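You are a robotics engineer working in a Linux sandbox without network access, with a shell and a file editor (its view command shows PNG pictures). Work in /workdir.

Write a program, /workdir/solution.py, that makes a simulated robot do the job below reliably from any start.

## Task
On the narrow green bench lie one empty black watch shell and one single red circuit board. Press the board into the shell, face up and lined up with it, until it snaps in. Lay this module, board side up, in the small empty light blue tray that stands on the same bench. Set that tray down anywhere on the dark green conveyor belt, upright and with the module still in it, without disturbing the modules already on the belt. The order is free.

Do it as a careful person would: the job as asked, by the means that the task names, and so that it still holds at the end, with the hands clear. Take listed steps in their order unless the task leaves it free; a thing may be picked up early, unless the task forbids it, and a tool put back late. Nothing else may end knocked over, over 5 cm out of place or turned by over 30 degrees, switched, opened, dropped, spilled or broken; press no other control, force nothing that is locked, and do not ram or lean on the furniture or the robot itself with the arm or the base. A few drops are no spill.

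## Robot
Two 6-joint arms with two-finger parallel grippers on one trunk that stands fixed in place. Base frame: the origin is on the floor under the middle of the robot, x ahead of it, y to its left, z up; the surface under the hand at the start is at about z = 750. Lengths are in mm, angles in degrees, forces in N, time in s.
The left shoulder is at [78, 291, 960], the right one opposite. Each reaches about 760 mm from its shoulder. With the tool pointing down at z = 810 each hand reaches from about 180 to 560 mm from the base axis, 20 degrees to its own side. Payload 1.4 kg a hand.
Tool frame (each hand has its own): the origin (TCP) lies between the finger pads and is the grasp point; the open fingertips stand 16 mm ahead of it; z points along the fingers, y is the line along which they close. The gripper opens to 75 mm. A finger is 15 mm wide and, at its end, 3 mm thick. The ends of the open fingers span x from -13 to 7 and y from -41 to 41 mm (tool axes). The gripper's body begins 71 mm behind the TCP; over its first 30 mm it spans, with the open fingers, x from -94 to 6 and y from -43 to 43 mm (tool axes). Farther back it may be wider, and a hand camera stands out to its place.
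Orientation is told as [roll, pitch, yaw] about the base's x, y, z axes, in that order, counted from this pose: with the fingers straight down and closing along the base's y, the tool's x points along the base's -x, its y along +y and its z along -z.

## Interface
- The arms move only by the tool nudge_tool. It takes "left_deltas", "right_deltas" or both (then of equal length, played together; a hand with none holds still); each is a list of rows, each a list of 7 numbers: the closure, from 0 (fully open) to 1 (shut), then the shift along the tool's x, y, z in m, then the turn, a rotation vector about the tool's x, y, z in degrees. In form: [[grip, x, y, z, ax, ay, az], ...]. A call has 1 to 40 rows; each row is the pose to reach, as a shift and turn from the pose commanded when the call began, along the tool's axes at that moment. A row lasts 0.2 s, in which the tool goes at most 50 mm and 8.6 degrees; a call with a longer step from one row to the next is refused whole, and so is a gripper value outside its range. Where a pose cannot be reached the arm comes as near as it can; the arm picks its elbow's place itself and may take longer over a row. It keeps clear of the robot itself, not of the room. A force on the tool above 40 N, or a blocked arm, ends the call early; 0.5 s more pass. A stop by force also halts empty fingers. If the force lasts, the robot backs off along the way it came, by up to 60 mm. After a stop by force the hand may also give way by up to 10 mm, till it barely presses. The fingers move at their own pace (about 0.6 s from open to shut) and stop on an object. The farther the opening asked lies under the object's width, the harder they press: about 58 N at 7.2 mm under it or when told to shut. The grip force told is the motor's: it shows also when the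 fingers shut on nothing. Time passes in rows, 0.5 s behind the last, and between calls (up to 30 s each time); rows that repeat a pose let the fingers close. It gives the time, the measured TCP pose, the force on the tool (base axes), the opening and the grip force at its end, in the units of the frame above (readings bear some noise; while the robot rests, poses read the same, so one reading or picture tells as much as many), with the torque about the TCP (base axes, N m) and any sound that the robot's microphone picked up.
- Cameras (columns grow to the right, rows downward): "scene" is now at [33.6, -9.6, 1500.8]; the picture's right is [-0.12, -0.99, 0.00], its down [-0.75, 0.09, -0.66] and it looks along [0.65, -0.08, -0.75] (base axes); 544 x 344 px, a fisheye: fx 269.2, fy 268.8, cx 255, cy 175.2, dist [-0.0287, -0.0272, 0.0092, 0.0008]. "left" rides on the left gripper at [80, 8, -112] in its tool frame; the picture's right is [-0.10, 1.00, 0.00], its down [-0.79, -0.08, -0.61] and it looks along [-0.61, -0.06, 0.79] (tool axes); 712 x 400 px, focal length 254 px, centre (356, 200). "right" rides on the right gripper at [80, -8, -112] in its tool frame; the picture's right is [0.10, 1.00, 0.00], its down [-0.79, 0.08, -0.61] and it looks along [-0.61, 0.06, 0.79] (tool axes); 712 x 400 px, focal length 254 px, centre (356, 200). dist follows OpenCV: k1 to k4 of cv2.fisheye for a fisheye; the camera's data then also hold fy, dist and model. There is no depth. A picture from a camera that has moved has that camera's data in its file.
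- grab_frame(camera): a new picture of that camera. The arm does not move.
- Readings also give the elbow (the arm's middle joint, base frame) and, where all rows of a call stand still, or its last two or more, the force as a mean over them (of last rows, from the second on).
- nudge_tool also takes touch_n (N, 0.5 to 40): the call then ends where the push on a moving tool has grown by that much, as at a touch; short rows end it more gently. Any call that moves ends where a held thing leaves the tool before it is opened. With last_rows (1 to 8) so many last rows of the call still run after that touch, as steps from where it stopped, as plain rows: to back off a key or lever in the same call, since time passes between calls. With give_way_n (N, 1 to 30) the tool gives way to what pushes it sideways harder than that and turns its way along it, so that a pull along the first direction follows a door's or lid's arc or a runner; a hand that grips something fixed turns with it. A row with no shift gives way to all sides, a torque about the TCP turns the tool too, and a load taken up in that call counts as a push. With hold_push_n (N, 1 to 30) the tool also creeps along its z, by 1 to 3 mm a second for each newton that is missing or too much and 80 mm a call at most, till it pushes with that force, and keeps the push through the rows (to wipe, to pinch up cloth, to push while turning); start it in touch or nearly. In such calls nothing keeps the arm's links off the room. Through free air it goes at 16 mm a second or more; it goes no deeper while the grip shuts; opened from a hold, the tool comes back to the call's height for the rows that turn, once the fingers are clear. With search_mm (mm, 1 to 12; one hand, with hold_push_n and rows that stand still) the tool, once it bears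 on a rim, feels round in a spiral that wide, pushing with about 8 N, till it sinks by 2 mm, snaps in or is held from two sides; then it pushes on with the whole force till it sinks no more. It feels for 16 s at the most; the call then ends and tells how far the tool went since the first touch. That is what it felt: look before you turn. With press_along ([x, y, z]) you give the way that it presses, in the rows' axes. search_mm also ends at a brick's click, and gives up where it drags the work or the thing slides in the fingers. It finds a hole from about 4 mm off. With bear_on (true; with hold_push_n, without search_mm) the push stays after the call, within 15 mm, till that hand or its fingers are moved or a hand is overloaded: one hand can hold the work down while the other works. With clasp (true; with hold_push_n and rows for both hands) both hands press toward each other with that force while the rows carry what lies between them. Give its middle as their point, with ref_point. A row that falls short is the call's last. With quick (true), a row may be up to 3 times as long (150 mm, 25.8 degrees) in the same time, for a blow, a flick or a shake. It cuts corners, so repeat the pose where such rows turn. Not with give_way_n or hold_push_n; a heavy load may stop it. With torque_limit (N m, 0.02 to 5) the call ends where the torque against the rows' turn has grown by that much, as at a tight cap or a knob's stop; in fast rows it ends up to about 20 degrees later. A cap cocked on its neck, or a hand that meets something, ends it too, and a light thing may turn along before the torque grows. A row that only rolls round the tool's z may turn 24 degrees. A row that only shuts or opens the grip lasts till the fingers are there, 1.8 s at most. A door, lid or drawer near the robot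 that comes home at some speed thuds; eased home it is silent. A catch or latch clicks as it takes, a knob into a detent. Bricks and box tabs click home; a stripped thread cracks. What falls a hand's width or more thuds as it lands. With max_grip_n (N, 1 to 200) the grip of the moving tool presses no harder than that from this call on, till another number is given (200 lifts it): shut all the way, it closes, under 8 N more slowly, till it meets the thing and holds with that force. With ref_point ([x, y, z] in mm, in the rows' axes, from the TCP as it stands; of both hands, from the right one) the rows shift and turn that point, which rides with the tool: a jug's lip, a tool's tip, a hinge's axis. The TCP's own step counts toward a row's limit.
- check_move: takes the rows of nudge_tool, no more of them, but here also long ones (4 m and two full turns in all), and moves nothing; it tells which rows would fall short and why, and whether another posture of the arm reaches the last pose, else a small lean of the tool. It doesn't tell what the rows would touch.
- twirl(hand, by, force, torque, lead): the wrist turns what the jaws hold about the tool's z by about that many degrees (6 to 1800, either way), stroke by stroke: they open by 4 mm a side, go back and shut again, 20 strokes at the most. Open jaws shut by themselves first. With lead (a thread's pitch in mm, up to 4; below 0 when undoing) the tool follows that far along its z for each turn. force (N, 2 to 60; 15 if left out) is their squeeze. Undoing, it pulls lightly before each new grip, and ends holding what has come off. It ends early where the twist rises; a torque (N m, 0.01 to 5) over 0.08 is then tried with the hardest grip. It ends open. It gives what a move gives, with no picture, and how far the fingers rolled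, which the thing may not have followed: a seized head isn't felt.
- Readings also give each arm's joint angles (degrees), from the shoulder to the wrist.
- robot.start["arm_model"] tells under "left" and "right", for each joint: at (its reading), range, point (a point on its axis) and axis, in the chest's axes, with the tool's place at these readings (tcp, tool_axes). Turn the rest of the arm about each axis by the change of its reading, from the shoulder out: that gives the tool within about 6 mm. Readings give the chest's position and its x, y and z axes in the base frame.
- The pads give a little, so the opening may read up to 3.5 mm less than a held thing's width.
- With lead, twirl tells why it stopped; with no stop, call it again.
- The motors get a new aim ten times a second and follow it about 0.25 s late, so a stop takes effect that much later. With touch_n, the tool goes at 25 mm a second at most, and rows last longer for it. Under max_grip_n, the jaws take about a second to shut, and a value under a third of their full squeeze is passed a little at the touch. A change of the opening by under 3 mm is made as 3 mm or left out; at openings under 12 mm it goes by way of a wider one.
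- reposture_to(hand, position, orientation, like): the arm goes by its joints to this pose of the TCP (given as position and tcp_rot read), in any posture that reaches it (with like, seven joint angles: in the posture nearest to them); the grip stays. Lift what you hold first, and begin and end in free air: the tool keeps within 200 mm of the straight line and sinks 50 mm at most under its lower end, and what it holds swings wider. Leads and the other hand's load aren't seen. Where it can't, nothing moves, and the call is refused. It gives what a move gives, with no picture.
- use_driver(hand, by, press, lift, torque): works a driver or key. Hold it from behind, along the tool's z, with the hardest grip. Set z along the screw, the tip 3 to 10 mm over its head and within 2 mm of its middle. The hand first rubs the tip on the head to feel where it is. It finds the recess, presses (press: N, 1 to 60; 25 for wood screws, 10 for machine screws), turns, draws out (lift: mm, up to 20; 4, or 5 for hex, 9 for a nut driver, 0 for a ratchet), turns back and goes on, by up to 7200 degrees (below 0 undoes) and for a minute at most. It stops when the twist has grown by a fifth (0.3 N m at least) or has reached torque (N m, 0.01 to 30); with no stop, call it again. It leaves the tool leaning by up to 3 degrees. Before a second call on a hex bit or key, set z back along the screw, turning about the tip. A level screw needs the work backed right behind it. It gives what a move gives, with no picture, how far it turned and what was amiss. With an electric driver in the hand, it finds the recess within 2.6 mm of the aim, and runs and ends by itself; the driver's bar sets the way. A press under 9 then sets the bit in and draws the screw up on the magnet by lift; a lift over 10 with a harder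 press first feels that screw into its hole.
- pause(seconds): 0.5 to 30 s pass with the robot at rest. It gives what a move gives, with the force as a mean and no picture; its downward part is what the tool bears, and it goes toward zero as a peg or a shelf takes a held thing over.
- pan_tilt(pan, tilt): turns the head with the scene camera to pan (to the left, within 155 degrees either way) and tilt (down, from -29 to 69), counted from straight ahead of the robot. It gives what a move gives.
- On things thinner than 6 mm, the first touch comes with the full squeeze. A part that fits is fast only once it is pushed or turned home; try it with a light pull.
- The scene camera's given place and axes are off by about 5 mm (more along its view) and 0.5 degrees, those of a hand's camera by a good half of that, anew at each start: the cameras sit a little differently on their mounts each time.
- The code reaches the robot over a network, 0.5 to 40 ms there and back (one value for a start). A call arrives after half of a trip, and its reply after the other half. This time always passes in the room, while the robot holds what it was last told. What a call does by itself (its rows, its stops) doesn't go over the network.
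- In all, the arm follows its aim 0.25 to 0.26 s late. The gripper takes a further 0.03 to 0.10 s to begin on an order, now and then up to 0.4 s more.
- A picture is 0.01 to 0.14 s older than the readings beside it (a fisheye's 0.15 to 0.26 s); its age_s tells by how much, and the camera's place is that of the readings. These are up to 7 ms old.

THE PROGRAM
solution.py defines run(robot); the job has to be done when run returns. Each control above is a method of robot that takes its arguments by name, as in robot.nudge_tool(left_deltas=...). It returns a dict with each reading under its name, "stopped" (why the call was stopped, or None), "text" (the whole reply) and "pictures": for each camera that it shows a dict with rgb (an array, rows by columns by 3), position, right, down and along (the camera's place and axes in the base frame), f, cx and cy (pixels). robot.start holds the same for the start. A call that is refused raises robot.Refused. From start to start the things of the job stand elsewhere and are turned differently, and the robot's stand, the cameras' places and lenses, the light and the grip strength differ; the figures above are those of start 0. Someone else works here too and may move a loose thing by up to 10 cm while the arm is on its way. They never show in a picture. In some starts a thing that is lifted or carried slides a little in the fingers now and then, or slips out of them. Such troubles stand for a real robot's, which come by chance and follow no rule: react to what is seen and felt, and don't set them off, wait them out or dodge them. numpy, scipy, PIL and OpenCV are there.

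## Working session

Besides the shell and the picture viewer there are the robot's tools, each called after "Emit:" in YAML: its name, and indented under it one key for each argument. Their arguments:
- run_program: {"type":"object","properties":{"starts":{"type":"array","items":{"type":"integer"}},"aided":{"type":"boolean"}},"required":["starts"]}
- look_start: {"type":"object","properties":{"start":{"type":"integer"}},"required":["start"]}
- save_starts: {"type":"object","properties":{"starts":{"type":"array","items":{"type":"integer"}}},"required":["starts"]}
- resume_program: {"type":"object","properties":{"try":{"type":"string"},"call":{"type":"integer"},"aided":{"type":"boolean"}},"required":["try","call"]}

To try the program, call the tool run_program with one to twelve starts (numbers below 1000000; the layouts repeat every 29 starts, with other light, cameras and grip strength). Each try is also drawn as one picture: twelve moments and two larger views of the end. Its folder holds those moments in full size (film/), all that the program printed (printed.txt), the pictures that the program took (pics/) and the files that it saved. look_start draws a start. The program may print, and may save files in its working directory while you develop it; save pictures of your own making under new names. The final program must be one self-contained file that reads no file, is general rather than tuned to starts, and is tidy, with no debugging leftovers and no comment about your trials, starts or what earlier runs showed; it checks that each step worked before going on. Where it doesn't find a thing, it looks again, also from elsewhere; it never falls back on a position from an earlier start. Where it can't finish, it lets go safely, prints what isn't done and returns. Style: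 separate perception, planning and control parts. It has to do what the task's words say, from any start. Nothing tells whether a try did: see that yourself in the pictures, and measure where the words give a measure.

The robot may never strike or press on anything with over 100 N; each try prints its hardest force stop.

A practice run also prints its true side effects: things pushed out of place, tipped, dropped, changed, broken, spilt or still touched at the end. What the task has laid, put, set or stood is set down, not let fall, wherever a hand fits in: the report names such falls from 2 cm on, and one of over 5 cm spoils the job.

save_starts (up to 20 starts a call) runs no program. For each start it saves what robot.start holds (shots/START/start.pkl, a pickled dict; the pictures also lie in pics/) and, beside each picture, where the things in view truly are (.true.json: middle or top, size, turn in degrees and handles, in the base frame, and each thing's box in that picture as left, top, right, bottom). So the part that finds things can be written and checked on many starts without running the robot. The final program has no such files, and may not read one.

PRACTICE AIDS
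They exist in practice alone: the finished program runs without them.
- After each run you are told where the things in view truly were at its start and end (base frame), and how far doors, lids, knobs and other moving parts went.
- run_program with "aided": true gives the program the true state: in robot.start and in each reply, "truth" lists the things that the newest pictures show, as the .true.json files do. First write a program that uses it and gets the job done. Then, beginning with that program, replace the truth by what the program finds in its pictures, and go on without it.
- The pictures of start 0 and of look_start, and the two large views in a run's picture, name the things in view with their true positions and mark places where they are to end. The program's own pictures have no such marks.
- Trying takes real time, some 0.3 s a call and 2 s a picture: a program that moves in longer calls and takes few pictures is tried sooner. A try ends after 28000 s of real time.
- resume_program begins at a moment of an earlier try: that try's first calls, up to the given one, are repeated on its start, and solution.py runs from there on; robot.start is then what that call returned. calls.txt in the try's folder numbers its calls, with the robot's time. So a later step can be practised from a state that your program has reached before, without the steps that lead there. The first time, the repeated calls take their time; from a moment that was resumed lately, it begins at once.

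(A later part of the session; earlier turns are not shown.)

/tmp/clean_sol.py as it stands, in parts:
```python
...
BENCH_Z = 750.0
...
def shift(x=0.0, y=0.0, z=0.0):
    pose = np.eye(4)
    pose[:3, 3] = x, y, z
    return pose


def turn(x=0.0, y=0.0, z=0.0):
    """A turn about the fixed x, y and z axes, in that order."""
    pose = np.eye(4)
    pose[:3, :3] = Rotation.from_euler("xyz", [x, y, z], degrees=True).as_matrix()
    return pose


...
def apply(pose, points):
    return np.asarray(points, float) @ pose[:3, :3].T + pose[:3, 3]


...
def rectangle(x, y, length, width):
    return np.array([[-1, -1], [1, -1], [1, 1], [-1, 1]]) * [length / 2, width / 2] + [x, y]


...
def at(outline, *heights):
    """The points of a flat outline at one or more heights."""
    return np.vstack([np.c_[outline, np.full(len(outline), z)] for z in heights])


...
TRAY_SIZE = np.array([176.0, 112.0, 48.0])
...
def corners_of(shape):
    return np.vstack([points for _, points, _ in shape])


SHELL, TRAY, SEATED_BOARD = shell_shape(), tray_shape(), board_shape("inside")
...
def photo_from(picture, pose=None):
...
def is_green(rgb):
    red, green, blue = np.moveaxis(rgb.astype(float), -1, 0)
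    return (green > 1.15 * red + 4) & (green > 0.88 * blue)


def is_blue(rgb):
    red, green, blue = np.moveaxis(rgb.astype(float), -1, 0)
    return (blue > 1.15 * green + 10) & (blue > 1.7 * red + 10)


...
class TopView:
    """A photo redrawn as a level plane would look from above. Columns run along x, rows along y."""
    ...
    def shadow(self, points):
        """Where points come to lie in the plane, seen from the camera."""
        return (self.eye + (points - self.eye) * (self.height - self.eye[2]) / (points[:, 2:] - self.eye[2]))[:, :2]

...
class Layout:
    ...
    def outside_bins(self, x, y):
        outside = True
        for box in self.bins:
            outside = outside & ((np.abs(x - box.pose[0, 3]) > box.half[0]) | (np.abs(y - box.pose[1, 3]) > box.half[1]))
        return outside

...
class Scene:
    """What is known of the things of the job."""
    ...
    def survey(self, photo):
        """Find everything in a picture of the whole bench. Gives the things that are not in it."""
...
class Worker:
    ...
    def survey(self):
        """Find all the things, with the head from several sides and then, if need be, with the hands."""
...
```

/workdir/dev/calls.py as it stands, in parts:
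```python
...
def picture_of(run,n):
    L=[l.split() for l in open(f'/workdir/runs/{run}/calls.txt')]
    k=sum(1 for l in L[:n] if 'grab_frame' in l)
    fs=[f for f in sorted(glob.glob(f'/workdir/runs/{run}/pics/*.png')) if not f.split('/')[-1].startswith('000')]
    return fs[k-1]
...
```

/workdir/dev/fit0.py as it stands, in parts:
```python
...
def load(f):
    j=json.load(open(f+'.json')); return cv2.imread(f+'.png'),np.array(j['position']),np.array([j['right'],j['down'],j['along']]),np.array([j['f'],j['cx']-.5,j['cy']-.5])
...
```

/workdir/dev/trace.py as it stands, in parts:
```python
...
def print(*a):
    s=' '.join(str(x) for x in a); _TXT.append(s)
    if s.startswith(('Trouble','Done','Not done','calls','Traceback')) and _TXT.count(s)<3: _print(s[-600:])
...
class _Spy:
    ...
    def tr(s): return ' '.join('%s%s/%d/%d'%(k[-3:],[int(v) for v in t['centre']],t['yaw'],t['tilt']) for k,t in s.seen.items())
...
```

View /workdir/runs/024_start104/film.png

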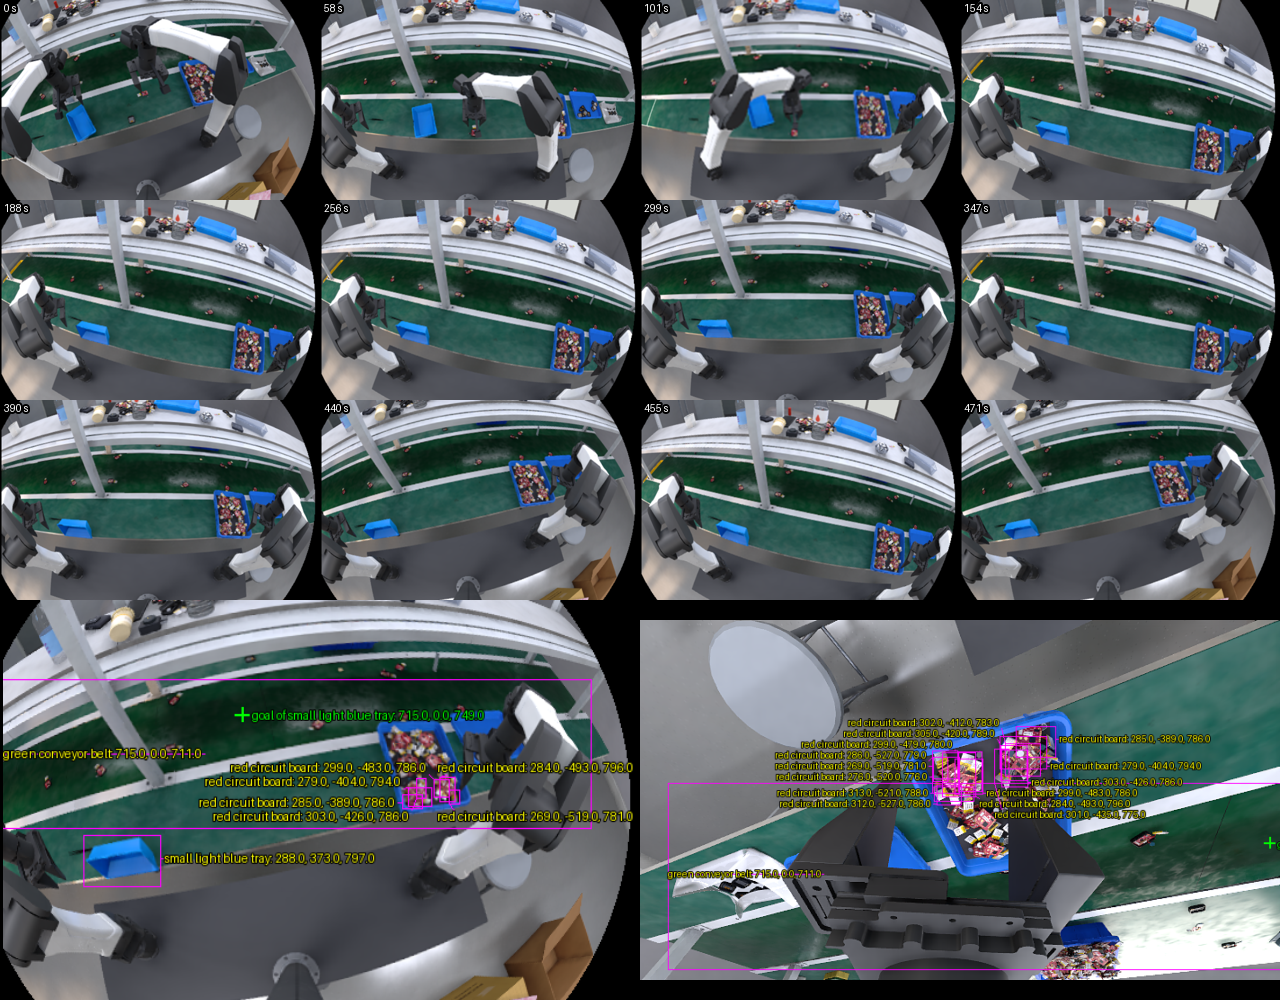

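```bash
cd /workdir; for r in 024_start109 024_start108; do echo == $r; grep -B9 -A5 "^Trouble" runs/$r/trace.txt | cut -c1-200; done; echo; for f in runs/02[1-4]*/trace.txt; do if grep -q "left the tool" $f; then echo == $f; grep -B3 -A3 "^Trouble.*left the tool" $f | grep -E "^>>|release|fit" | cut -c1-170; fi; done
```

```text
== 024_start109
    studs 134 3 [-0.2  0.1  0.   0.3  0.5  0.1]
      off 134 [0.12 0.04 2.15 0.34 1.44 0.08] n3 up5.1
    shut 135 0.0
    touch True 7.5 [-5.3, -5.0, 3.9]
    push [325.9 -29.6 774.6] [0.2, -0.4, 5.8]
    push [325.9 -29.7 774.2] [-4.1, -4.0, 8.9]
    push [326.2 -30.  773.3] [1.6, 1.1, 12.0]
    push [326.1 -29.9 772.9] [1.2, 1.1, 16.1]
   !! 147 nudge_tool ['heard: snap', 'stopped in row 3 (right hand): the force on the tool passed its limit at 40 N (the readings are from after the stop); the commanded pose is now the measured one']
Trouble: stopped in row 3 (right hand): the force on the tool passed its limit at 40 N (the readings are from after the stop); the commanded pose is now the measured one
>> 147 t150 recover  ule[327, -26, 755]/30/0 ray[373, 301, 774]/78/0 ard[335, -12, 758]/30/0
>> 149 t152 survey ule[327, -26, 755]/30/0 ray[373, 301, 774]/78/0 ard[335, -12, 758]/30/0
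    search 153 head tray (374.5,311.8,750.0 t0.0,0.0 y-100.0) l0.95
    search 153 head tray (375.3,293.4,750.0 t0.0,0.0 y-100.0) l0.95
    search 153 head module (330.0,-33.6,750.0 t0.0,0.0 y30.0) l0.93
== 024_start108
    route left (350.5,92.1,792.9 t-0.9,2.1 y108.2) 21 e11
>> 104 t115 lay_in_tray left (342.8,125.0,754.0 t0.0,0.0 y-80.0) c0.21 ule[328, -100, 755]/29/0 ray[346, 104, 774]/-76/0 ard[336, -87, 758]/30/0
>> 104 t115 pick module left  ule[328, -100, 755]/29/0 ray[346, 104, 774]/-76/0 ard[336, -87, 758]/30/0
    mount [-0.05  1.1   4.92]
    search 117 hand module (326.8,-124.9,750.0 t0.0,0.0 y30.0) l0.90
    fit 117 module (325.0,-124.1,756.2 t-2.4,2.1 y30.3) moved [-1.2  1.6  6.2 -3.1 -1.   0.3]
    fit 119 module (321.5,-124.4,756.7 t-2.2,3.0 y30.2) moved [-3.2  1.5  0.6 -0.6  0.6 -0.1]
    fit 121 module (320.7,-123.8,757.6 t-2.2,3.0 y30.1) moved [-0.3  0.9  1.   0.   0.1 -0. ]
    fit 123 module (323.0,-121.9,756.7 t-2.2,2.9 y30.4) moved [ 2.9  0.5 -0.9  0.  -0.   0.3]
Trouble: the fingers did not get round the module
>> 123 t139 recover  ule[328, -100, 755]/29/0 ray[381, -9, 829]/-84/69 ard[335, -87, 757]/30/0
>> 123 t139 survey ule[328, -100, 755]/29/0 ray[381, -9, 829]/-84/69 ard[335, -87, 757]/30/0
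    search 127 head tray (374.4,69.2,750.0 t0.0,0.0 y-90.0) l0.95
    search 127 head tray (379.0,66.2,750.0 t0.0,0.0 y-80.0) l0.95
    search 127 head module (331.9,-98.9,750.0 t0.0,0.0 y30.0) l0.95

== runs/021_start9/trace.txt
    fit 60 board (416.2,-198.5,764.5 t2.3,2.1 y89.8) moved [-2.   4.6  0.2 -0.5 -0.2 -1.3] m0.70
>> 60 t64 insert ule[320, -88, 755]/27/0 ray[370, 152, 774]/65/0 ard[406, -180, 771]/89/2
>> 61 t66 recover ule[320, -88, 755]/27/0 ray[370, 152, 774]/65/0 ard[406, -180, 771]/89/2
    release board ule[320, -88, 755]/27/0 ray[370, 152, 774]/65/0 ard[399, -163, 754]/72/3
== runs/022_start15/trace.txt
    fit 133 module (330.5,-82.4,769.0 t1.8,1.7 y37.4) moved [-0.2 -4.1  0.1 -0.4  0.2  0.9]
>> 135 t151 recover  ule[334, -74, 768]/36/1 ray[415, 105, 774]/162/0 ard[340, -60, 771]/36/1
    release module ule[334, -17, 755]/20/0 ray[415, 105, 774]/162/0 ard[344, -6, 757]/21/0
== runs/022_start19/trace.txt
    fit 131 module (324.4,35.2,764.8 t-1.3,3.1 y-29.8) moved [-0.1 -0.4 -0.1 -1.4 -0.7  0.4]
>> 133 t148 recover  ule[328, 45, 770]/-32/0 ray[419, 184, 774]/98/0 ard[344, 45, 772]/-30/0
    release module ule[332, 53, 755]/-35/0 ray[419, 184, 774]/98/0 ard[348, 52, 757]/-34/0
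== runs/022_start21/trace.txt
>> 27 t39 recover  ule[282, -86, 770]/-168/1 ray[346, 104, 774]/-76/0 ard[412, -177, 754]/90/2
    fit 30 shell (286.5,-94.9,784.0 t-1.2,-2.4 y171.5) moved [-0.3 -0.3 -0.7  0.   0.1  0.9]
== runs/023_start6/trace.txt
    fit 26 shell (376.5,-50.9,764.6 t1.8,-2.3 y163.5) moved [-0.7 -0.3  0.6 -0.2  0.1  0.2]
>> 27 t35 recover  ule[382, -60, 771]/164/1 ray[336, 160, 774]/99/0 ard[363, -177, 754]/90/2
    fit 30 shell (363.5,-52.1,778.1 t1.9,-1.4 y136.9) moved [ 2.5 -3.  -4.5 -0.   0.  -3.2]
>> 31 t39 set_down  ule[380, -57, 755]/160/0 ray[336, 160, 774]/99/0 ard[363, -177, 754]/90/2
    fit 198 module (268.9,-113.3,767.0 t0.1,2.7 y28.8) moved [ 0.5 -3.2 -0.3 -0.3  0.1 -1. ]
>> 200 t222 recover  ule[278, -100, 766]/30/1 ray[336, 160, 774]/99/0 ard[286, -87, 768]/30/1
    release module ule[278, -66, 755]/22/0 ray[336, 160, 774]/99/0 ard[288, -54, 757]/22/0
== runs/024_start106/trace.txt
    fit 152 module (327.9,30.4,746.9 t-2.9,1.6 y-29.6) moved [ 0.2  1.4 -0.1 -0.2 -0.   0.2]
>> 154 t179 recover  ule[331, 41, 755]/-30/0 ray[406, 252, 774]/97/0 ard[346, 41, 757]/-30/0
    release module ule[329, 40, 755]/-30/0 ray[406, 252, 774]/97/0 ard[344, 40, 757]/-30/0
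== runs/024_start110/trace.txt
    fit 184 module (319.1,34.1,751.0 t2.5,2.0 y-30.4) moved [ 0.   0.4  0.1  0.1 -0.1 -0. ]
>> 186 t221 recover  ule[320, 33, 755]/-28/0 ray[367, 244, 774]/92/0 ard[335, 33, 757]/-28/0
    release module ule[320, 33, 755]/-28/0 ray[367, 244, 774]/92/0 ard[335, 33, 757]/-28/0
```

```bash
cd /workdir; grep -vE "^      off|^    push|^    studs" runs/024_start108/trace.txt | cut -c1-190 | sed -n '/>> 104/,$p'; sed -n 104,127p runs/024_start108/calls.txt | tr '\n' ';'; cat dev/calls.py
```

```text
>> 104 t115 lay_in_tray left (342.8,125.0,754.0 t0.0,0.0 y-80.0) c0.21 ule[328, -100, 755]/29/0 ray[346, 104, 774]/-76/0 ard[336, -87, 758]/30/0
>> 104 t115 pick module left  ule[328, -100, 755]/29/0 ray[346, 104, 774]/-76/0 ard[336, -87, 758]/30/0
    mount [-0.05  1.1   4.92]
    search 117 hand module (326.8,-124.9,750.0 t0.0,0.0 y30.0) l0.90
    fit 117 module (325.0,-124.1,756.2 t-2.4,2.1 y30.3) moved [-1.2  1.6  6.2 -3.1 -1.   0.3]
    fit 119 module (321.5,-124.4,756.7 t-2.2,3.0 y30.2) moved [-3.2  1.5  0.6 -0.6  0.6 -0.1]
    fit 121 module (320.7,-123.8,757.6 t-2.2,3.0 y30.1) moved [-0.3  0.9  1.   0.   0.1 -0. ]
    fit 123 module (323.0,-121.9,756.7 t-2.2,2.9 y30.4) moved [ 2.9  0.5 -0.9  0.  -0.   0.3]
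Trouble: the fingers did not get round the module
>> 123 t139 recover  ule[328, -100, 755]/29/0 ray[381, -9, 829]/-84/69 ard[335, -87, 757]/30/0
>> 123 t139 survey ule[328, -100, 755]/29/0 ray[381, -9, 829]/-84/69 ard[335, -87, 757]/30/0
    search 127 head tray (374.4,69.2,750.0 t0.0,0.0 y-90.0) l0.95
    search 127 head tray (379.0,66.2,750.0 t0.0,0.0 y-80.0) l0.95
    search 127 head module (331.9,-98.9,750.0 t0.0,0.0 y30.0) l0.95
    search 127 head module (398.4,17.4,754.0 t0.0,0.0 y100.0) l0.37
>> 127 t149 lay_in_tray left (386.6,55.7,754.0 t0.0,0.0 y100.0) c0.34 ule[328, -100, 755]/29/0 ray[374, 63, 774]/-84/0 ard[335, -87, 757]/30/0
>> 127 t149 pick module left  ule[328, -100, 755]/29/0 ray[374, 63, 774]/-84/0 ard[335, -87, 757]/30/0
    search 132 hand module (313.4,-131.9,750.0 t0.0,0.0 y30.0) l0.85
    fit 132 module (317.5,-130.0,754.9 t-2.4,6.4 y30.4) moved [ 4.6 -0.4  4.9 -6.7  1.1  0.4]
    fit 134 module (319.1,-126.0,762.2 t-2.2,4.5 y30.2) moved [ 3.2  1.7  7.7  1.8 -0.7 -0.2]
    fit 136 module (316.6,-126.4,757.9 t-1.9,4.7 y30.4) moved [-2.3  1.3 -4.2 -0.   0.3  0.2]
    fit 138 module (318.1,-124.7,761.2 t-1.8,4.7 y29.9) moved [ 2.   0.4  3.3  0.   0.2 -0.5]
    shut 139 16.3
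    fit 141 module (321.6,-123.1,779.5 t-2.0,2.7 y31.3) moved [ 4.4 -2.7  4.2  0.8 -1.2  1.4]
    fit 144 module (389.0,56.6,814.8 t-1.2,-1.0 y100.2) moved [ 0.  -0.1 -0.1 -0.9 -1.1  0.2]
    slide 144 (375.8,44.3,750.0 t0.0,0.0 y-80.0) 0.95
    fit 144 tray (376.2,44.8,753.3 t-2.8,3.6 y-83.3) moved [-0.4  0.5  3.3  2.3 -4.  -3.2]
    fit 147 module (382.8,31.5,779.5 t-5.0,3.4 y97.0) moved [-5.  -0.5 -4.2 -2.2  0.1  0.5]
    fit 147 tray (372.2,43.7,751.8 t-2.8,3.8 y-83.6) moved [ 0.5 -4.2 -1.4  0.  -0.2 -0.3]
>> 147 t176 set_down  ule[385, 49, 778]/96/3 ray[374, 63, 774]/-84/0 ard[376, 62, 779]/96/3
    touch True 9.0 [-3.0, 1.0, 3.5]
    release module ule[382, 49, 760]/95/4 ray[374, 63, 774]/-84/0 ard[373, 62, 762]/95/4
>> 159 t187 survey ule[382, 49, 760]/95/4 ray[374, 63, 774]/-84/0 ard[373, 62, 762]/95/4
    search 163 head tray (374.4,69.2,750.0 t0.0,0.0 y-90.0) l0.93
    search 163 head tray (379.0,66.2,750.0 t0.0,0.0 y-80.0) l0.91
    search 163 head module (532.8,256.0,750.0 t0.0,0.0 y-10.0) l0.57
    search 163 head module (387.8,51.5,754.0 t0.0,0.0 y90.0) l0.96
    route right (625.0,-123.7,811.0 t22.2,-4.5 y-54.8) 14 e11
>> 163 t194 carry tray right (665.2,-90.0,746.0 t0.0,0.0 y-50.0) c0.38 ule[382, 49, 759]/95/0 ray[374, 63, 774]/-84/0 ard[373, 62, 762]/95/4
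>> 163 t194 pick tray right  ule[382, 49, 759]/95/0 ray[374, 63, 774]/-84/0 ard[373, 62, 762]/95/4
    route right (327.3,57.0,825.0 t17.0,-15.0 y-84.8) 27 e11
    slide 168 (370.9,71.8,750.0 t0.0,0.0 y-87.0) 0.89
    fit 168 tray (368.8,75.6,754.5 t-0.9,-2.2 y-84.1) moved [-3.9 -1.9  4.5  1.1  2.1  2.9]
    fit 170 tray (368.4,75.5,754.0 t-1.0,-2.4 y-84.2) moved [ 0.2 -0.4 -0.5  0.1  0.2 -0.1]
    fit 172 tray (368.4,75.3,754.1 t-1.0,-2.5 y-84.1) moved [ 0.2  0.   0.1 -0.   0.   0.1]
    shut 173 6.2
    fit 175 tray (365.6,73.9,767.1 t-0.9,-1.9 y-83.9) moved [-0.1 -0.6  0.4  0.5  0.   0.1]
    route right (626.8,-122.7,809.5 t22.1,-5.2 y-54.7) 19 e10
    fit 178 tray (658.7,-92.5,766.0 t1.4,0.3 y-50.0) moved [ 0.2 -0.3 -0.  -0.4  0.  -0.1]
>> 178 t216 set_down  ule[671, -103, 765]/129/4 ray[658, -96, 781]/-50/4 ard[657, -98, 768]/129/4
    touch True 1.4 [1.2, 0.6, 3.0]
    release tray ule[677, -103, 756]/129/2 ray[664, -96, 772]/-50/2 ard[663, -97, 758]/129/2
>> 187 t224 survey ule[677, -103, 756]/129/2 ray[664, -96, 772]/-50/2 ard[663, -97, 758]/129/2
    route right (200.0,-460.0,960.0 t0.0,-0.0 y150.0) 34 e10
    search 191 head tray (670.9,-100.2,750.0 t0.0,0.0 y-50.0) l0.90
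    search 191 head tray (664.0,-95.6,750.0 t0.0,0.0 y-50.0) l0.91
    search 191 head module (532.8,256.0,750.0 t0.0,0.0 y-10.0) l0.57
    search 191 head module (678.0,-102.0,754.0 t0.0,0.0 y130.0) l0.91
Done: the tray stands on the belt with the module in it.
calls 191 t 233.4 cpu 37
104 114.8 s nudge_tool;105 120.2 s nudge_tool;106 121.1 s nudge_tool;107 124.2 s nudge_tool;108 125.2 s nudge_tool;109 125.2 s grab_frame;110 126.2 s nudge_tool;111 126.2 s grab_frame;112 127.1 s nudge_tool;113 127.2 s grab_frame;114 128.3 s nudge_tool;115 132.3 s nudge_tool;116 132.3 s grab_frame;117 132.3 s grab_frame;118 134.7 s nudge_tool;119 134.7 s grab_frame;120 137.1 s nudge_tool;121 137.1 s grab_frame;122 139.1 s nudge_tool;123 139.1 s grab_frame;124 145.2 s nudge_tool;125 147.8 s nudge_tool;126 148.8 s pan_tilt;127 148.8 s grab_frame;# calls.py RUN cam n1 n2 ... : crop pictures by my call numbers (k-th grab_frame)
import sys,glob,cv2,numpy as np
def picture_of(run,n):
    L=[l.split() for l in open(f'/workdir/runs/{run}/calls.txt')]
    k=sum(1 for l in L[:n] if 'grab_frame' in l)
    fs=[f for f in sorted(glob.glob(f'/workdir/runs/{run}/pics/*.png')) if not f.split('/')[-1].startswith('000')]
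    return fs[k-1]
if __name__=='__main__':
    cols,sc=int(sys.argv[1]),float(sys.argv[2]); x0,y0,x1,y1=map(int,sys.argv[3].split(',')); ims=[]
    for a in sys.argv[4:]:
        if '_start' in a: run=a; continue
        f=picture_of(run,int(a)); im=cv2.imread(f)[y0:y1,x0:x1]; im=cv2.resize(im,None,fx=sc,fy=sc,interpolation=cv2.INTER_CUBIC)
        cv2.putText(im,run[9:]+':'+a,(3,14),0,.5,(0,255,255)); ims.append(im)
    H=max(i.shape[0] for i in ims); W=max(i.shape[1] for i in ims)
    ims=[np.pad(i,((0,H-i.shape[0]),(0,W-i.shape[1]),(0,0))) for i in ims]
    while len(ims)%cols: ims.append(ims[0]*0)
    cv2.imwrite('/workdir/pics/o.png',np.vstack([np.hstack(ims[i:i+cols]) for i in range(0,len(ims),cols)]))
```

```bash
cd /workdir; python3 dev/calls.py 3 0.6 0,0,712,400 024_start108 109 116 117 119 121 123 127 131 132
```

```text
(no output)
```

View /workdir/pics/o.png

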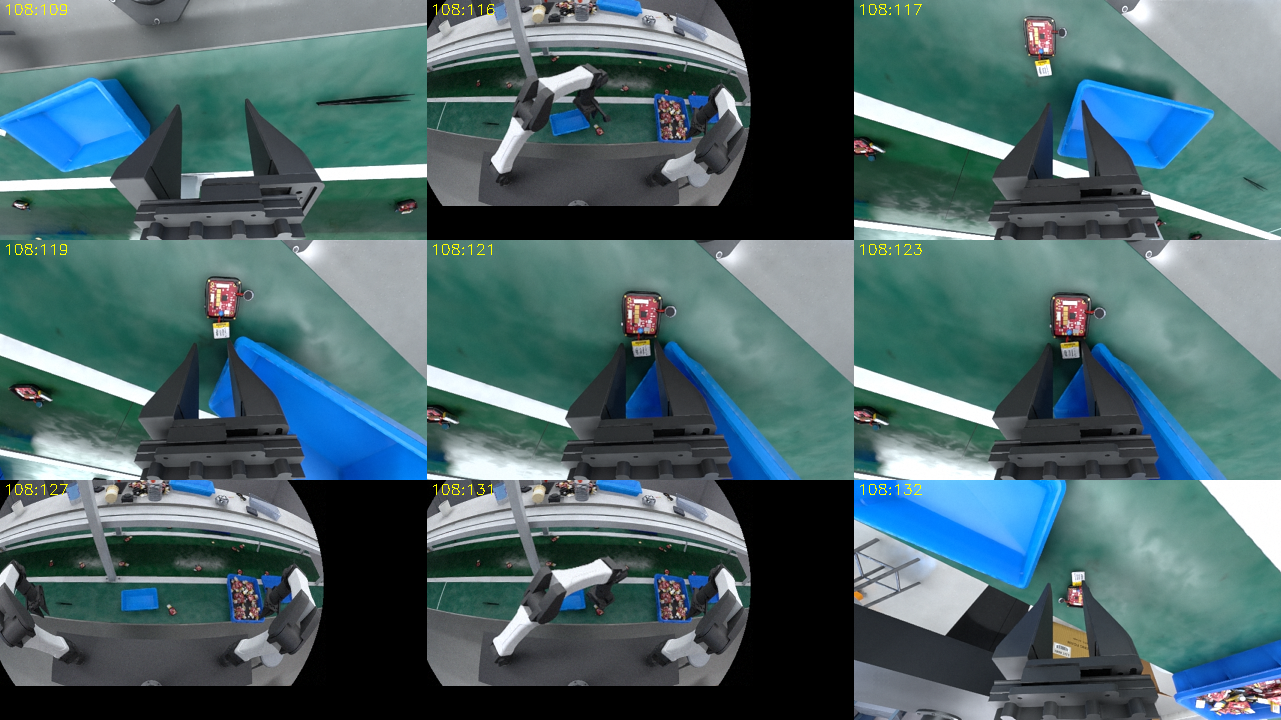

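```bash
cd /workdir; ls runs/024_start108 runs/024_start108/pics | head -20; cat runs/024_start108/pics/*_scene.json | head -c 700; echo; cat dev/replay.py; cat dev/t22.py | head -30
```

```text
runs/024_start108:
calls.txt
film
film.png
log.pkl
pics
printed.txt
solution.py
trace.txt

runs/024_start108/pics:
000_left.json
000_left.png
000_right.json
000_right.png
000_scene.json
000_scene.png
007_scene.json
007_scene.png
011_right.json
{"position": [28.7, 11.6, 1494.5], "right": [0.1533, -0.9882, 0.0], "down": [-0.7952, -0.1234, -0.5936], "along": [0.5866, 0.091, -0.8047], "f": 269.2, "cx": 255.0, "cy": 175.2, "fy": 268.8, "dist": [-0.0287, -0.0272, 0.0092, 0.0008], "model": "fisheye", "age_s": 0.192}{"position": [24.8, -0.0, 1489.0], "right": [0.0002, -1.0, 0.0], "down": [-0.8475, -0.0002, -0.5308], "along": [0.5308, 0.0001, -0.8475], "f": 269.2, "cx": 255.0, "cy": 175.2, "fy": 268.8, "dist": [-0.0287, -0.0272, 0.0092, 0.0008], "model": "fisheye", "age_s": 0.199}{"position": [24.8, -0.0, 1489.0], "right": [0.0002, -1.0, 0.0], "down": [-0.8475, -0.0002, -0.5308], "along": [0.5308, 0.0001, -0.8475], "f": 269.2, "cx": 255.0,
import sys,pickle,cv2,numpy as np,glob
sys.path.insert(0,'/workdir'); sys.path.insert(0,'/workdir/dev')
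import importlib.util
src=''.join(open(f).read() for f in sorted(glob.glob('/workdir/src/[a-y]_*.py')))
open('/tmp/clean_sol.py','w').write(src); sys.path.insert(0,'/tmp')
from clean_sol import *
from calls import picture_of
np.set_printoptions(precision=2,suppress=True,linewidth=220)
SH={'shell':SHELL,'board':BOARD,'module':MODULE,'tray':TRAY}
def entries(run):
    for n,name,blob,prior,res,doubt in pickle.load(open(f'/workdir/runs/{run}/log.pkl','rb')):
        yield n,name,blob,prior,res,doubt
def photo_of(run,n,blob):
    pose,focal,centre,free=pickle.loads(blob)
    rgb=cv2.imread(picture_of(run,n))[...,::-1].copy()
    return Photo(rgb,pose,focal,centre,None,np.unpackbits(free)[:rgb.shape[0]*rgb.shape[1]].reshape(rgb.shape[:2])>0)
def overlay(ph,shape,poses,sc=2,box=None,cols=((0,255,255),(0,0,255),(255,0,255))):
    im=cv2.resize(ph.rgb[...,::-1].copy(),None,fx=sc,fy=sc,interpolation=cv2.INTER_CUBIC)
    m=cv2.resize(ph.free.astype(np.uint8),None,fx=sc,fy=sc,interpolation=cv2.INTER_NEAREST)
    im[m==0]=im[m==0]//2+np.array([60,0,60],np.uint8)
    for pose,c in zip(poses,cols):
        for mat,pts,role in shape:
            if mat in('wall','rim','pcb','cell','lip','tray side','tray floor'):
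                p=(ph.project(apply(pose,pts))+.5)*sc-.5
                cv2.polylines(im,[cv2.convexHull(np.round(np.clip(p,-5000,5000)*16).astype(np.int32))],True,c,1,cv2.LINE_AA,4)
    if box: im=im[box[1]*sc:box[3]*sc,box[0]*sc:box[2]*sc]
    return im
def sheet(ims,cols):
    while len(ims)%cols: ims.append(ims[0]*0)
    cv2.imwrite('/workdir/pics/o.png',np.vstack([np.hstack(ims[i:i+cols]) for i in range(0,len(ims),cols)]))
from replay import *
import json,re,clean_sol as C
def head(run,n):
    f=picture_of(run,n); j=json.load(open(f[:-4]+'.json')); return f,j
_s=C.search
def s2(ph,sh,*a,**k):
    r=_s(ph,sh,*a,**k); L.append('%s%s %.2f'%({id(SHELL):'s',id(BOARD):'b',id(MODULE):'m',id(TRAY):'t'}[id(sh)],'T' if a[-1] is C.is_blue else '',r[1])); return r
C.search=s2
for run in sorted(glob.glob('/workdir/runs/02[01]_*')):
    run=run.split('/')[-1]; tr=open(f'/workdir/runs/{run}/trace.txt').read()
    ns=sorted({int(n) for n in re.findall(r'search (\d+) head tray',tr)}); sc=Scene(); out=run
    for n in ns:
        f,j=head(run,n); pic=dict(j); pic['rgb']=cv2.imread(f)[...,::-1].copy()
        if n==ns[0] and run.endswith('14'): print(j.keys())
        sc.snapped=bool(re.search(r'search %d head module'%n,tr)); L=[]
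        miss=sc.survey(photo_from(pic)); out+=' | '+' '.join(L[2:])+(' MISS' if miss else '')
    print(out,flush=True)
```

```bash
cd /workdir/dev; export OMP_NUM_THREADS=1; cat > t25.py <<'E'
from replay import *
import json,re
def head(run,n):
    f=picture_of(run,n); j=json.load(open(f[:-4]+'.json')); j['rgb']=cv2.imread(f)[...,::-1].copy(); return photo_from(j)
def cov(view,points,margin):
    corners=(view.shadow(points)-[view.x[0,0],view.y[0,0]])/view.scale
    mask=np.zeros(view.x.shape,np.uint8); cv2.fillConvexPoly(mask,cv2.convexHull(np.round(corners).astype(np.int32)),1)
    return cv2.distanceTransform(1-mask,cv2.DIST_L2,3)*view.scale
def measure(ph,tray,lay):
    view=TopView(ph,tray[:2,3]-220,tray[:2,3]+220,BENCH_Z+TRAY_SIZE[2],3.0)
    d=cov(view,apply(tray,corners_of(TRAY)),0)
    blue=cv2.morphologyEx(is_blue(view.rgb).astype(np.uint8),cv2.MORPH_OPEN,np.ones((3,3)))>0
    core=cov(view,apply(tray,at(rectangle(0,0,*TRAY_SIZE[:2]-36),TRAY_SIZE[2])),0)==0
    green=cv2.morphologyEx(is_green(view.rgb).astype(np.uint8),cv2.MORPH_OPEN,np.ones((3,3)))>0
    ob=lay.outside_bins(view.x,view.y)
    return [int((blue&(d>m)&(d<115)&ob).sum()*9) for m in (12,18,25)],int((green&core).sum()*9),int((blue&(d<12)).sum()*9)
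for run in sorted(glob.glob('/workdir/runs/02[2-4]_*')):
    run=run.split('/')[-1]; tr=open(f'/workdir/runs/{run}/trace.txt').read()
    if run=='024_start104': tr=tr[:tr.index('>> 118')]
    sv={int(m[0]):shift(float(m[1]),float(m[2]),750)@turn(z=float(m[3])) for m in re.findall(r'search (\d+) head tray \(([-\d.]+),([-\d.]+),\S+ \S+ y([-\d.]+)\)',tr)}
    calls=[l.split() for l in open(f'/workdir/runs/{run}/calls.txt')]
    end=max([int(x) for x in re.findall(r'>> (\d+) t\d+ pick tray',tr)]+[0])+6
    if end==6: end=int(re.findall(r'>> (\d+)',tr)[-1])
    sc=Scene(); sc.survey(head(run,min(sv))); lay=sc.layout; o=[]
    for n in range(min(sv)+1,end):
        if calls[n-1][-1]=='grab_frame' and 'scene' in picture_of(run,n) and n not in sv:
            s,g,b=measure(head(run,n),sv[max(k for k in sv if k<n)],lay)
            o.append(f'{n}:{b//1000}k'+(f'{s}g{g}' if s[0] or g else ''))
    print(run,' '.join(o),flush=True)
E
python3 t25.py
```

```text
022_start13 17:21k 30:21k 58:21k 81:21k 94:21k 121:7k 132:2k 156:13k
022_start15 16:20k 29:20k 62:20k 85:20k 97:20k 123:19k 134:15k 146:14k 157:8k 181:17k
022_start16 17:21k 34:14k 47:1k 67:21k 80:21k 123:21k 148:4k 159:1k 184:19k
022_start18 16:20k 28:20k 67:20k 89:20k 101:20k 129:13k 140:9k 167:18k
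022_start19 16:12k 28:11k 53:21k 66:21k 95:21k 121:12k 132:11k 143:15k 154:12k 177:8k
022_start20 16:20k 27:19k 36:19k 45:19k 54:19k 63:19k 72:19k 81:19k 90:19k 99:19k 108:19k 117:19k
022_start21 16:22k 54:22k 66:22k 84:22k 96:21k 127:22k 150:22k 161:22k 184:20k
022_start22 18:18k 33:19k 45:20k 62:20k 74:20k 103:20k 134:3k 145:1k 170:16k
022_start24 17:21k 29:20k 46:22k 58:22k 110:21k 142:16k 153:12k 178:13k
022_start25 16:19k 29:19k 64:19k 88:19k 99:19k
022_start26 16:20k 28:20k 53:20k 82:5k 93:2k 118:19k
022_start27 17:20k 29:20k 45:20k 57:20k 82:20k 114:5k 125:1k 148:4k
023_start12 16:20k 28:20k 48:21k 61:20k 91:20k 112:20k 123:20k
023_start17 17:21k 29:21k 73:21k 104:10k 115:5k 137:19k
023_start20 16:20k 29:20k 46:20k 58:20k 89:20k 121:13k 132:7k 156:5k
023_start22 18:18k 30:20k 47:20k 59:20k 84:20k 116:4k 127:2k 151:16k
023_start23 16:21k 28:21k 46:21k 58:21k 89:21k 111:21k 122:21k
023_start49 17:9k 29:14k 56:11k[9027, 7776, 6309]g5454 63:19k 75:20k 92:20k 105:20k 136:20k 158:20k 169:20k 192:3k
023_start6 16:20k 50:20k 62:20k 78:20k 90:20k 107:20k 119:20k 157:20k 188:11k 199:6k 212:4k 223:2k 248:9k
023_start8 16:21k 28:15k 65:21k 97:6k 108:4k 131:17k
024_start100 17:21k 30:21k 58:21k 82:21k 95:21k 121:7k 132:3k 157:12k
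024_start101 17:20k 29:20k 47:20k 59:20k 84:20k 116:10k 127:9k 149:17k
024_start102 16:21k 29:20k 56:21k 77:21k 89:20k 116:20k 127:16k 152:5k
024_start103 18:0k 28:18k 41:2k 68:21k 81:21k 112:21k 138:5k 149:2k 173:20k
024_start104 17:21k 29:21k 54:21k 93:6k[13482, 12510, 11322]g4500 104:2k[9306, 8811, 8172]g1584
024_start105 16:21k 28:21k 82:21k 105:21k 117:21k 145:14k 156:11k 182:19k
024_start106 16:0k[0, 0, 0]g3537 28:4k[0, 0, 0]g3762 55:14k[6795, 6075, 5274]g3780 63:21k 76:21k 120:21k 145:3k 166:3k 177:1k 201:14k
024_start107 17:20k 30:20k 46:20k 58:20k 81:20k 112:12k 123:7k 147:6k
024_start108 16:21k 29:21k 45:21k 57:21k 84:21k 116:16k[4320, 3600, 2790]g1863 131:10k 142:4k 167:0k
024_start109 18:18k 30:20k 45:20k 57:20k 131:20k 163:4k 174:2k 199:17k
024_start110 16:20k 34:0k 44:0k[135, 135, 135]g11358 66:0k[9765, 9765, 9612]g11358 79:0k[1791, 1791, 1710]g4041 99:0k[10674, 10674, 10512]g10809 112:0k[10737, 10737, 10575]g10035 151:0k[10593, 10593, 10431]g7299 177:0k[5760, 5760, 5598]g9234 198:6k 209:4k 232:14k
024_start111 17:20k 29:19k 47:20k 59:20k 88:20k 120:14k 131:10k 156:13k
```

```bash
cd /workdir; grep -E "^>>|Trouble|head tray" runs/024_start110/trace.txt | cut -c1-190 | head -30; python3 dev/calls.py 3 1.2 60,110,420,300 024_start110 16 34 44 66 024_start106 16 28 55 024_start104 93 104
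```

```text
>> 0 t0 survey 
    search 6 head tray (328.5,34.5,750.0 t0.0,0.0 y-100.0) l0.95
    search 6 head tray (333.1,35.3,750.0 t0.0,0.0 y-100.0) l0.96
>> 6 t8 carry shell right (401.4,-240.0,750.0 t0.0,0.0 y90.0) c0.80 ule[459, -64, 755]/174/0 ray[341, 37, 774]/83/0
>> 6 t8 pick shell right  ule[459, -64, 755]/174/0 ray[341, 37, 774]/83/0
Trouble: the shell is no longer where it was
>> 19 t26 recover  ule[459, -9, 755]/173/0 ray[341, 37, 774]/83/0 ard[412, -127, 754]/90/2
>> 19 t26 survey ule[459, -9, 755]/173/0 ray[341, 37, 774]/83/0 ard[412, -127, 754]/90/2
    search 23 head tray (328.5,34.5,750.0 t0.0,0.0 y-100.0) l0.95
    search 23 head tray (333.1,35.3,750.0 t0.0,0.0 y-100.0) l0.96
>> 23 t33 carry tray left (365.4,240.0,750.0 t0.0,0.0 y-90.0) c0.14 ule[459, -9, 755]/173/0 ray[341, 37, 774]/83/0 ard[412, -127, 754]/90/2
>> 23 t33 pick tray left  ule[459, -9, 755]/173/0 ray[341, 37, 774]/83/0 ard[412, -127, 754]/90/2
>> 45 t60 set_down  ule[459, -9, 755]/173/0 ray[365, 241, 802]/93/3 ard[412, -127, 754]/90/2
>> 62 t76 carry shell left (320.8,30.0,750.0 t0.0,0.0 y-30.0) c0.95 ule[459, -9, 755]/173/0 ray[365, 244, 776]/92/3 ard[412, -127, 754]/90/2
>> 62 t76 pick shell left  ule[459, -9, 755]/173/0 ray[365, 244, 776]/92/3 ard[412, -127, 754]/90/2
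>> 80 t104 set_down  ule[323, 34, 776]/-27/2 ray[367, 244, 774]/92/0 ard[412, -127, 754]/90/2
>> 93 t115 pick board right  ule[320, 32, 755]/-28/1 ray[367, 244, 774]/92/0 ard[412, -127, 754]/90/2
>> 109 t140 insert ule[320, 32, 755]/-28/0 ray[367, 244, 774]/92/0 ard[412, -128, 771]/89/2
>> 115 t148 lower_into  
>> 148 t173 press ule[320, 33, 755]/-28/1 ray[367, 244, 774]/92/0 ard[336, 34, 758]/-28/1
>> 171 t196 lay_in_tray left (359.3,265.9,754.0 t0.0,0.0 y-89.7) c0.18 ule[320, 33, 755]/-28/0 ray[367, 244, 774]/92/0 ard[336, 33, 758]/-28/0
>> 171 t196 pick module left  ule[320, 33, 755]/-28/0 ray[367, 244, 774]/92/0 ard[336, 33, 758]/-28/0
Trouble: stopped in row 3 (left hand): the held thing left the tool; the commanded pose is now the measured one
>> 186 t221 recover  ule[320, 33, 755]/-28/0 ray[367, 244, 774]/92/0 ard[335, 33, 757]/-28/0
>> 190 t224 survey ule[320, 33, 755]/-28/0 ray[367, 244, 774]/92/0 ard[335, 33, 757]/-28/0
    search 194 head tray (355.4,254.0,750.0 t0.0,0.0 y-90.0) l0.96
    search 194 head tray (360.1,235.6,750.0 t0.0,0.0 y-90.0) l0.97
>> 194 t231 lay_in_tray left (365.7,214.0,754.0 t0.0,0.0 y90.0) c0.32 ule[320, 33, 755]/-28/0 ray[367, 244, 774]/92/0 ard[335, 33, 757]/-28/0
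>> 194 t231 pick module left  ule[320, 33, 755]/-28/0 ray[367, 244, 774]/92/0 ard[335, 33, 757]/-28/0
>> 215 t260 set_down  ule[374, 221, 783]/92/5 ray[367, 244, 774]/92/0 ard[366, 234, 786]/92/5
```

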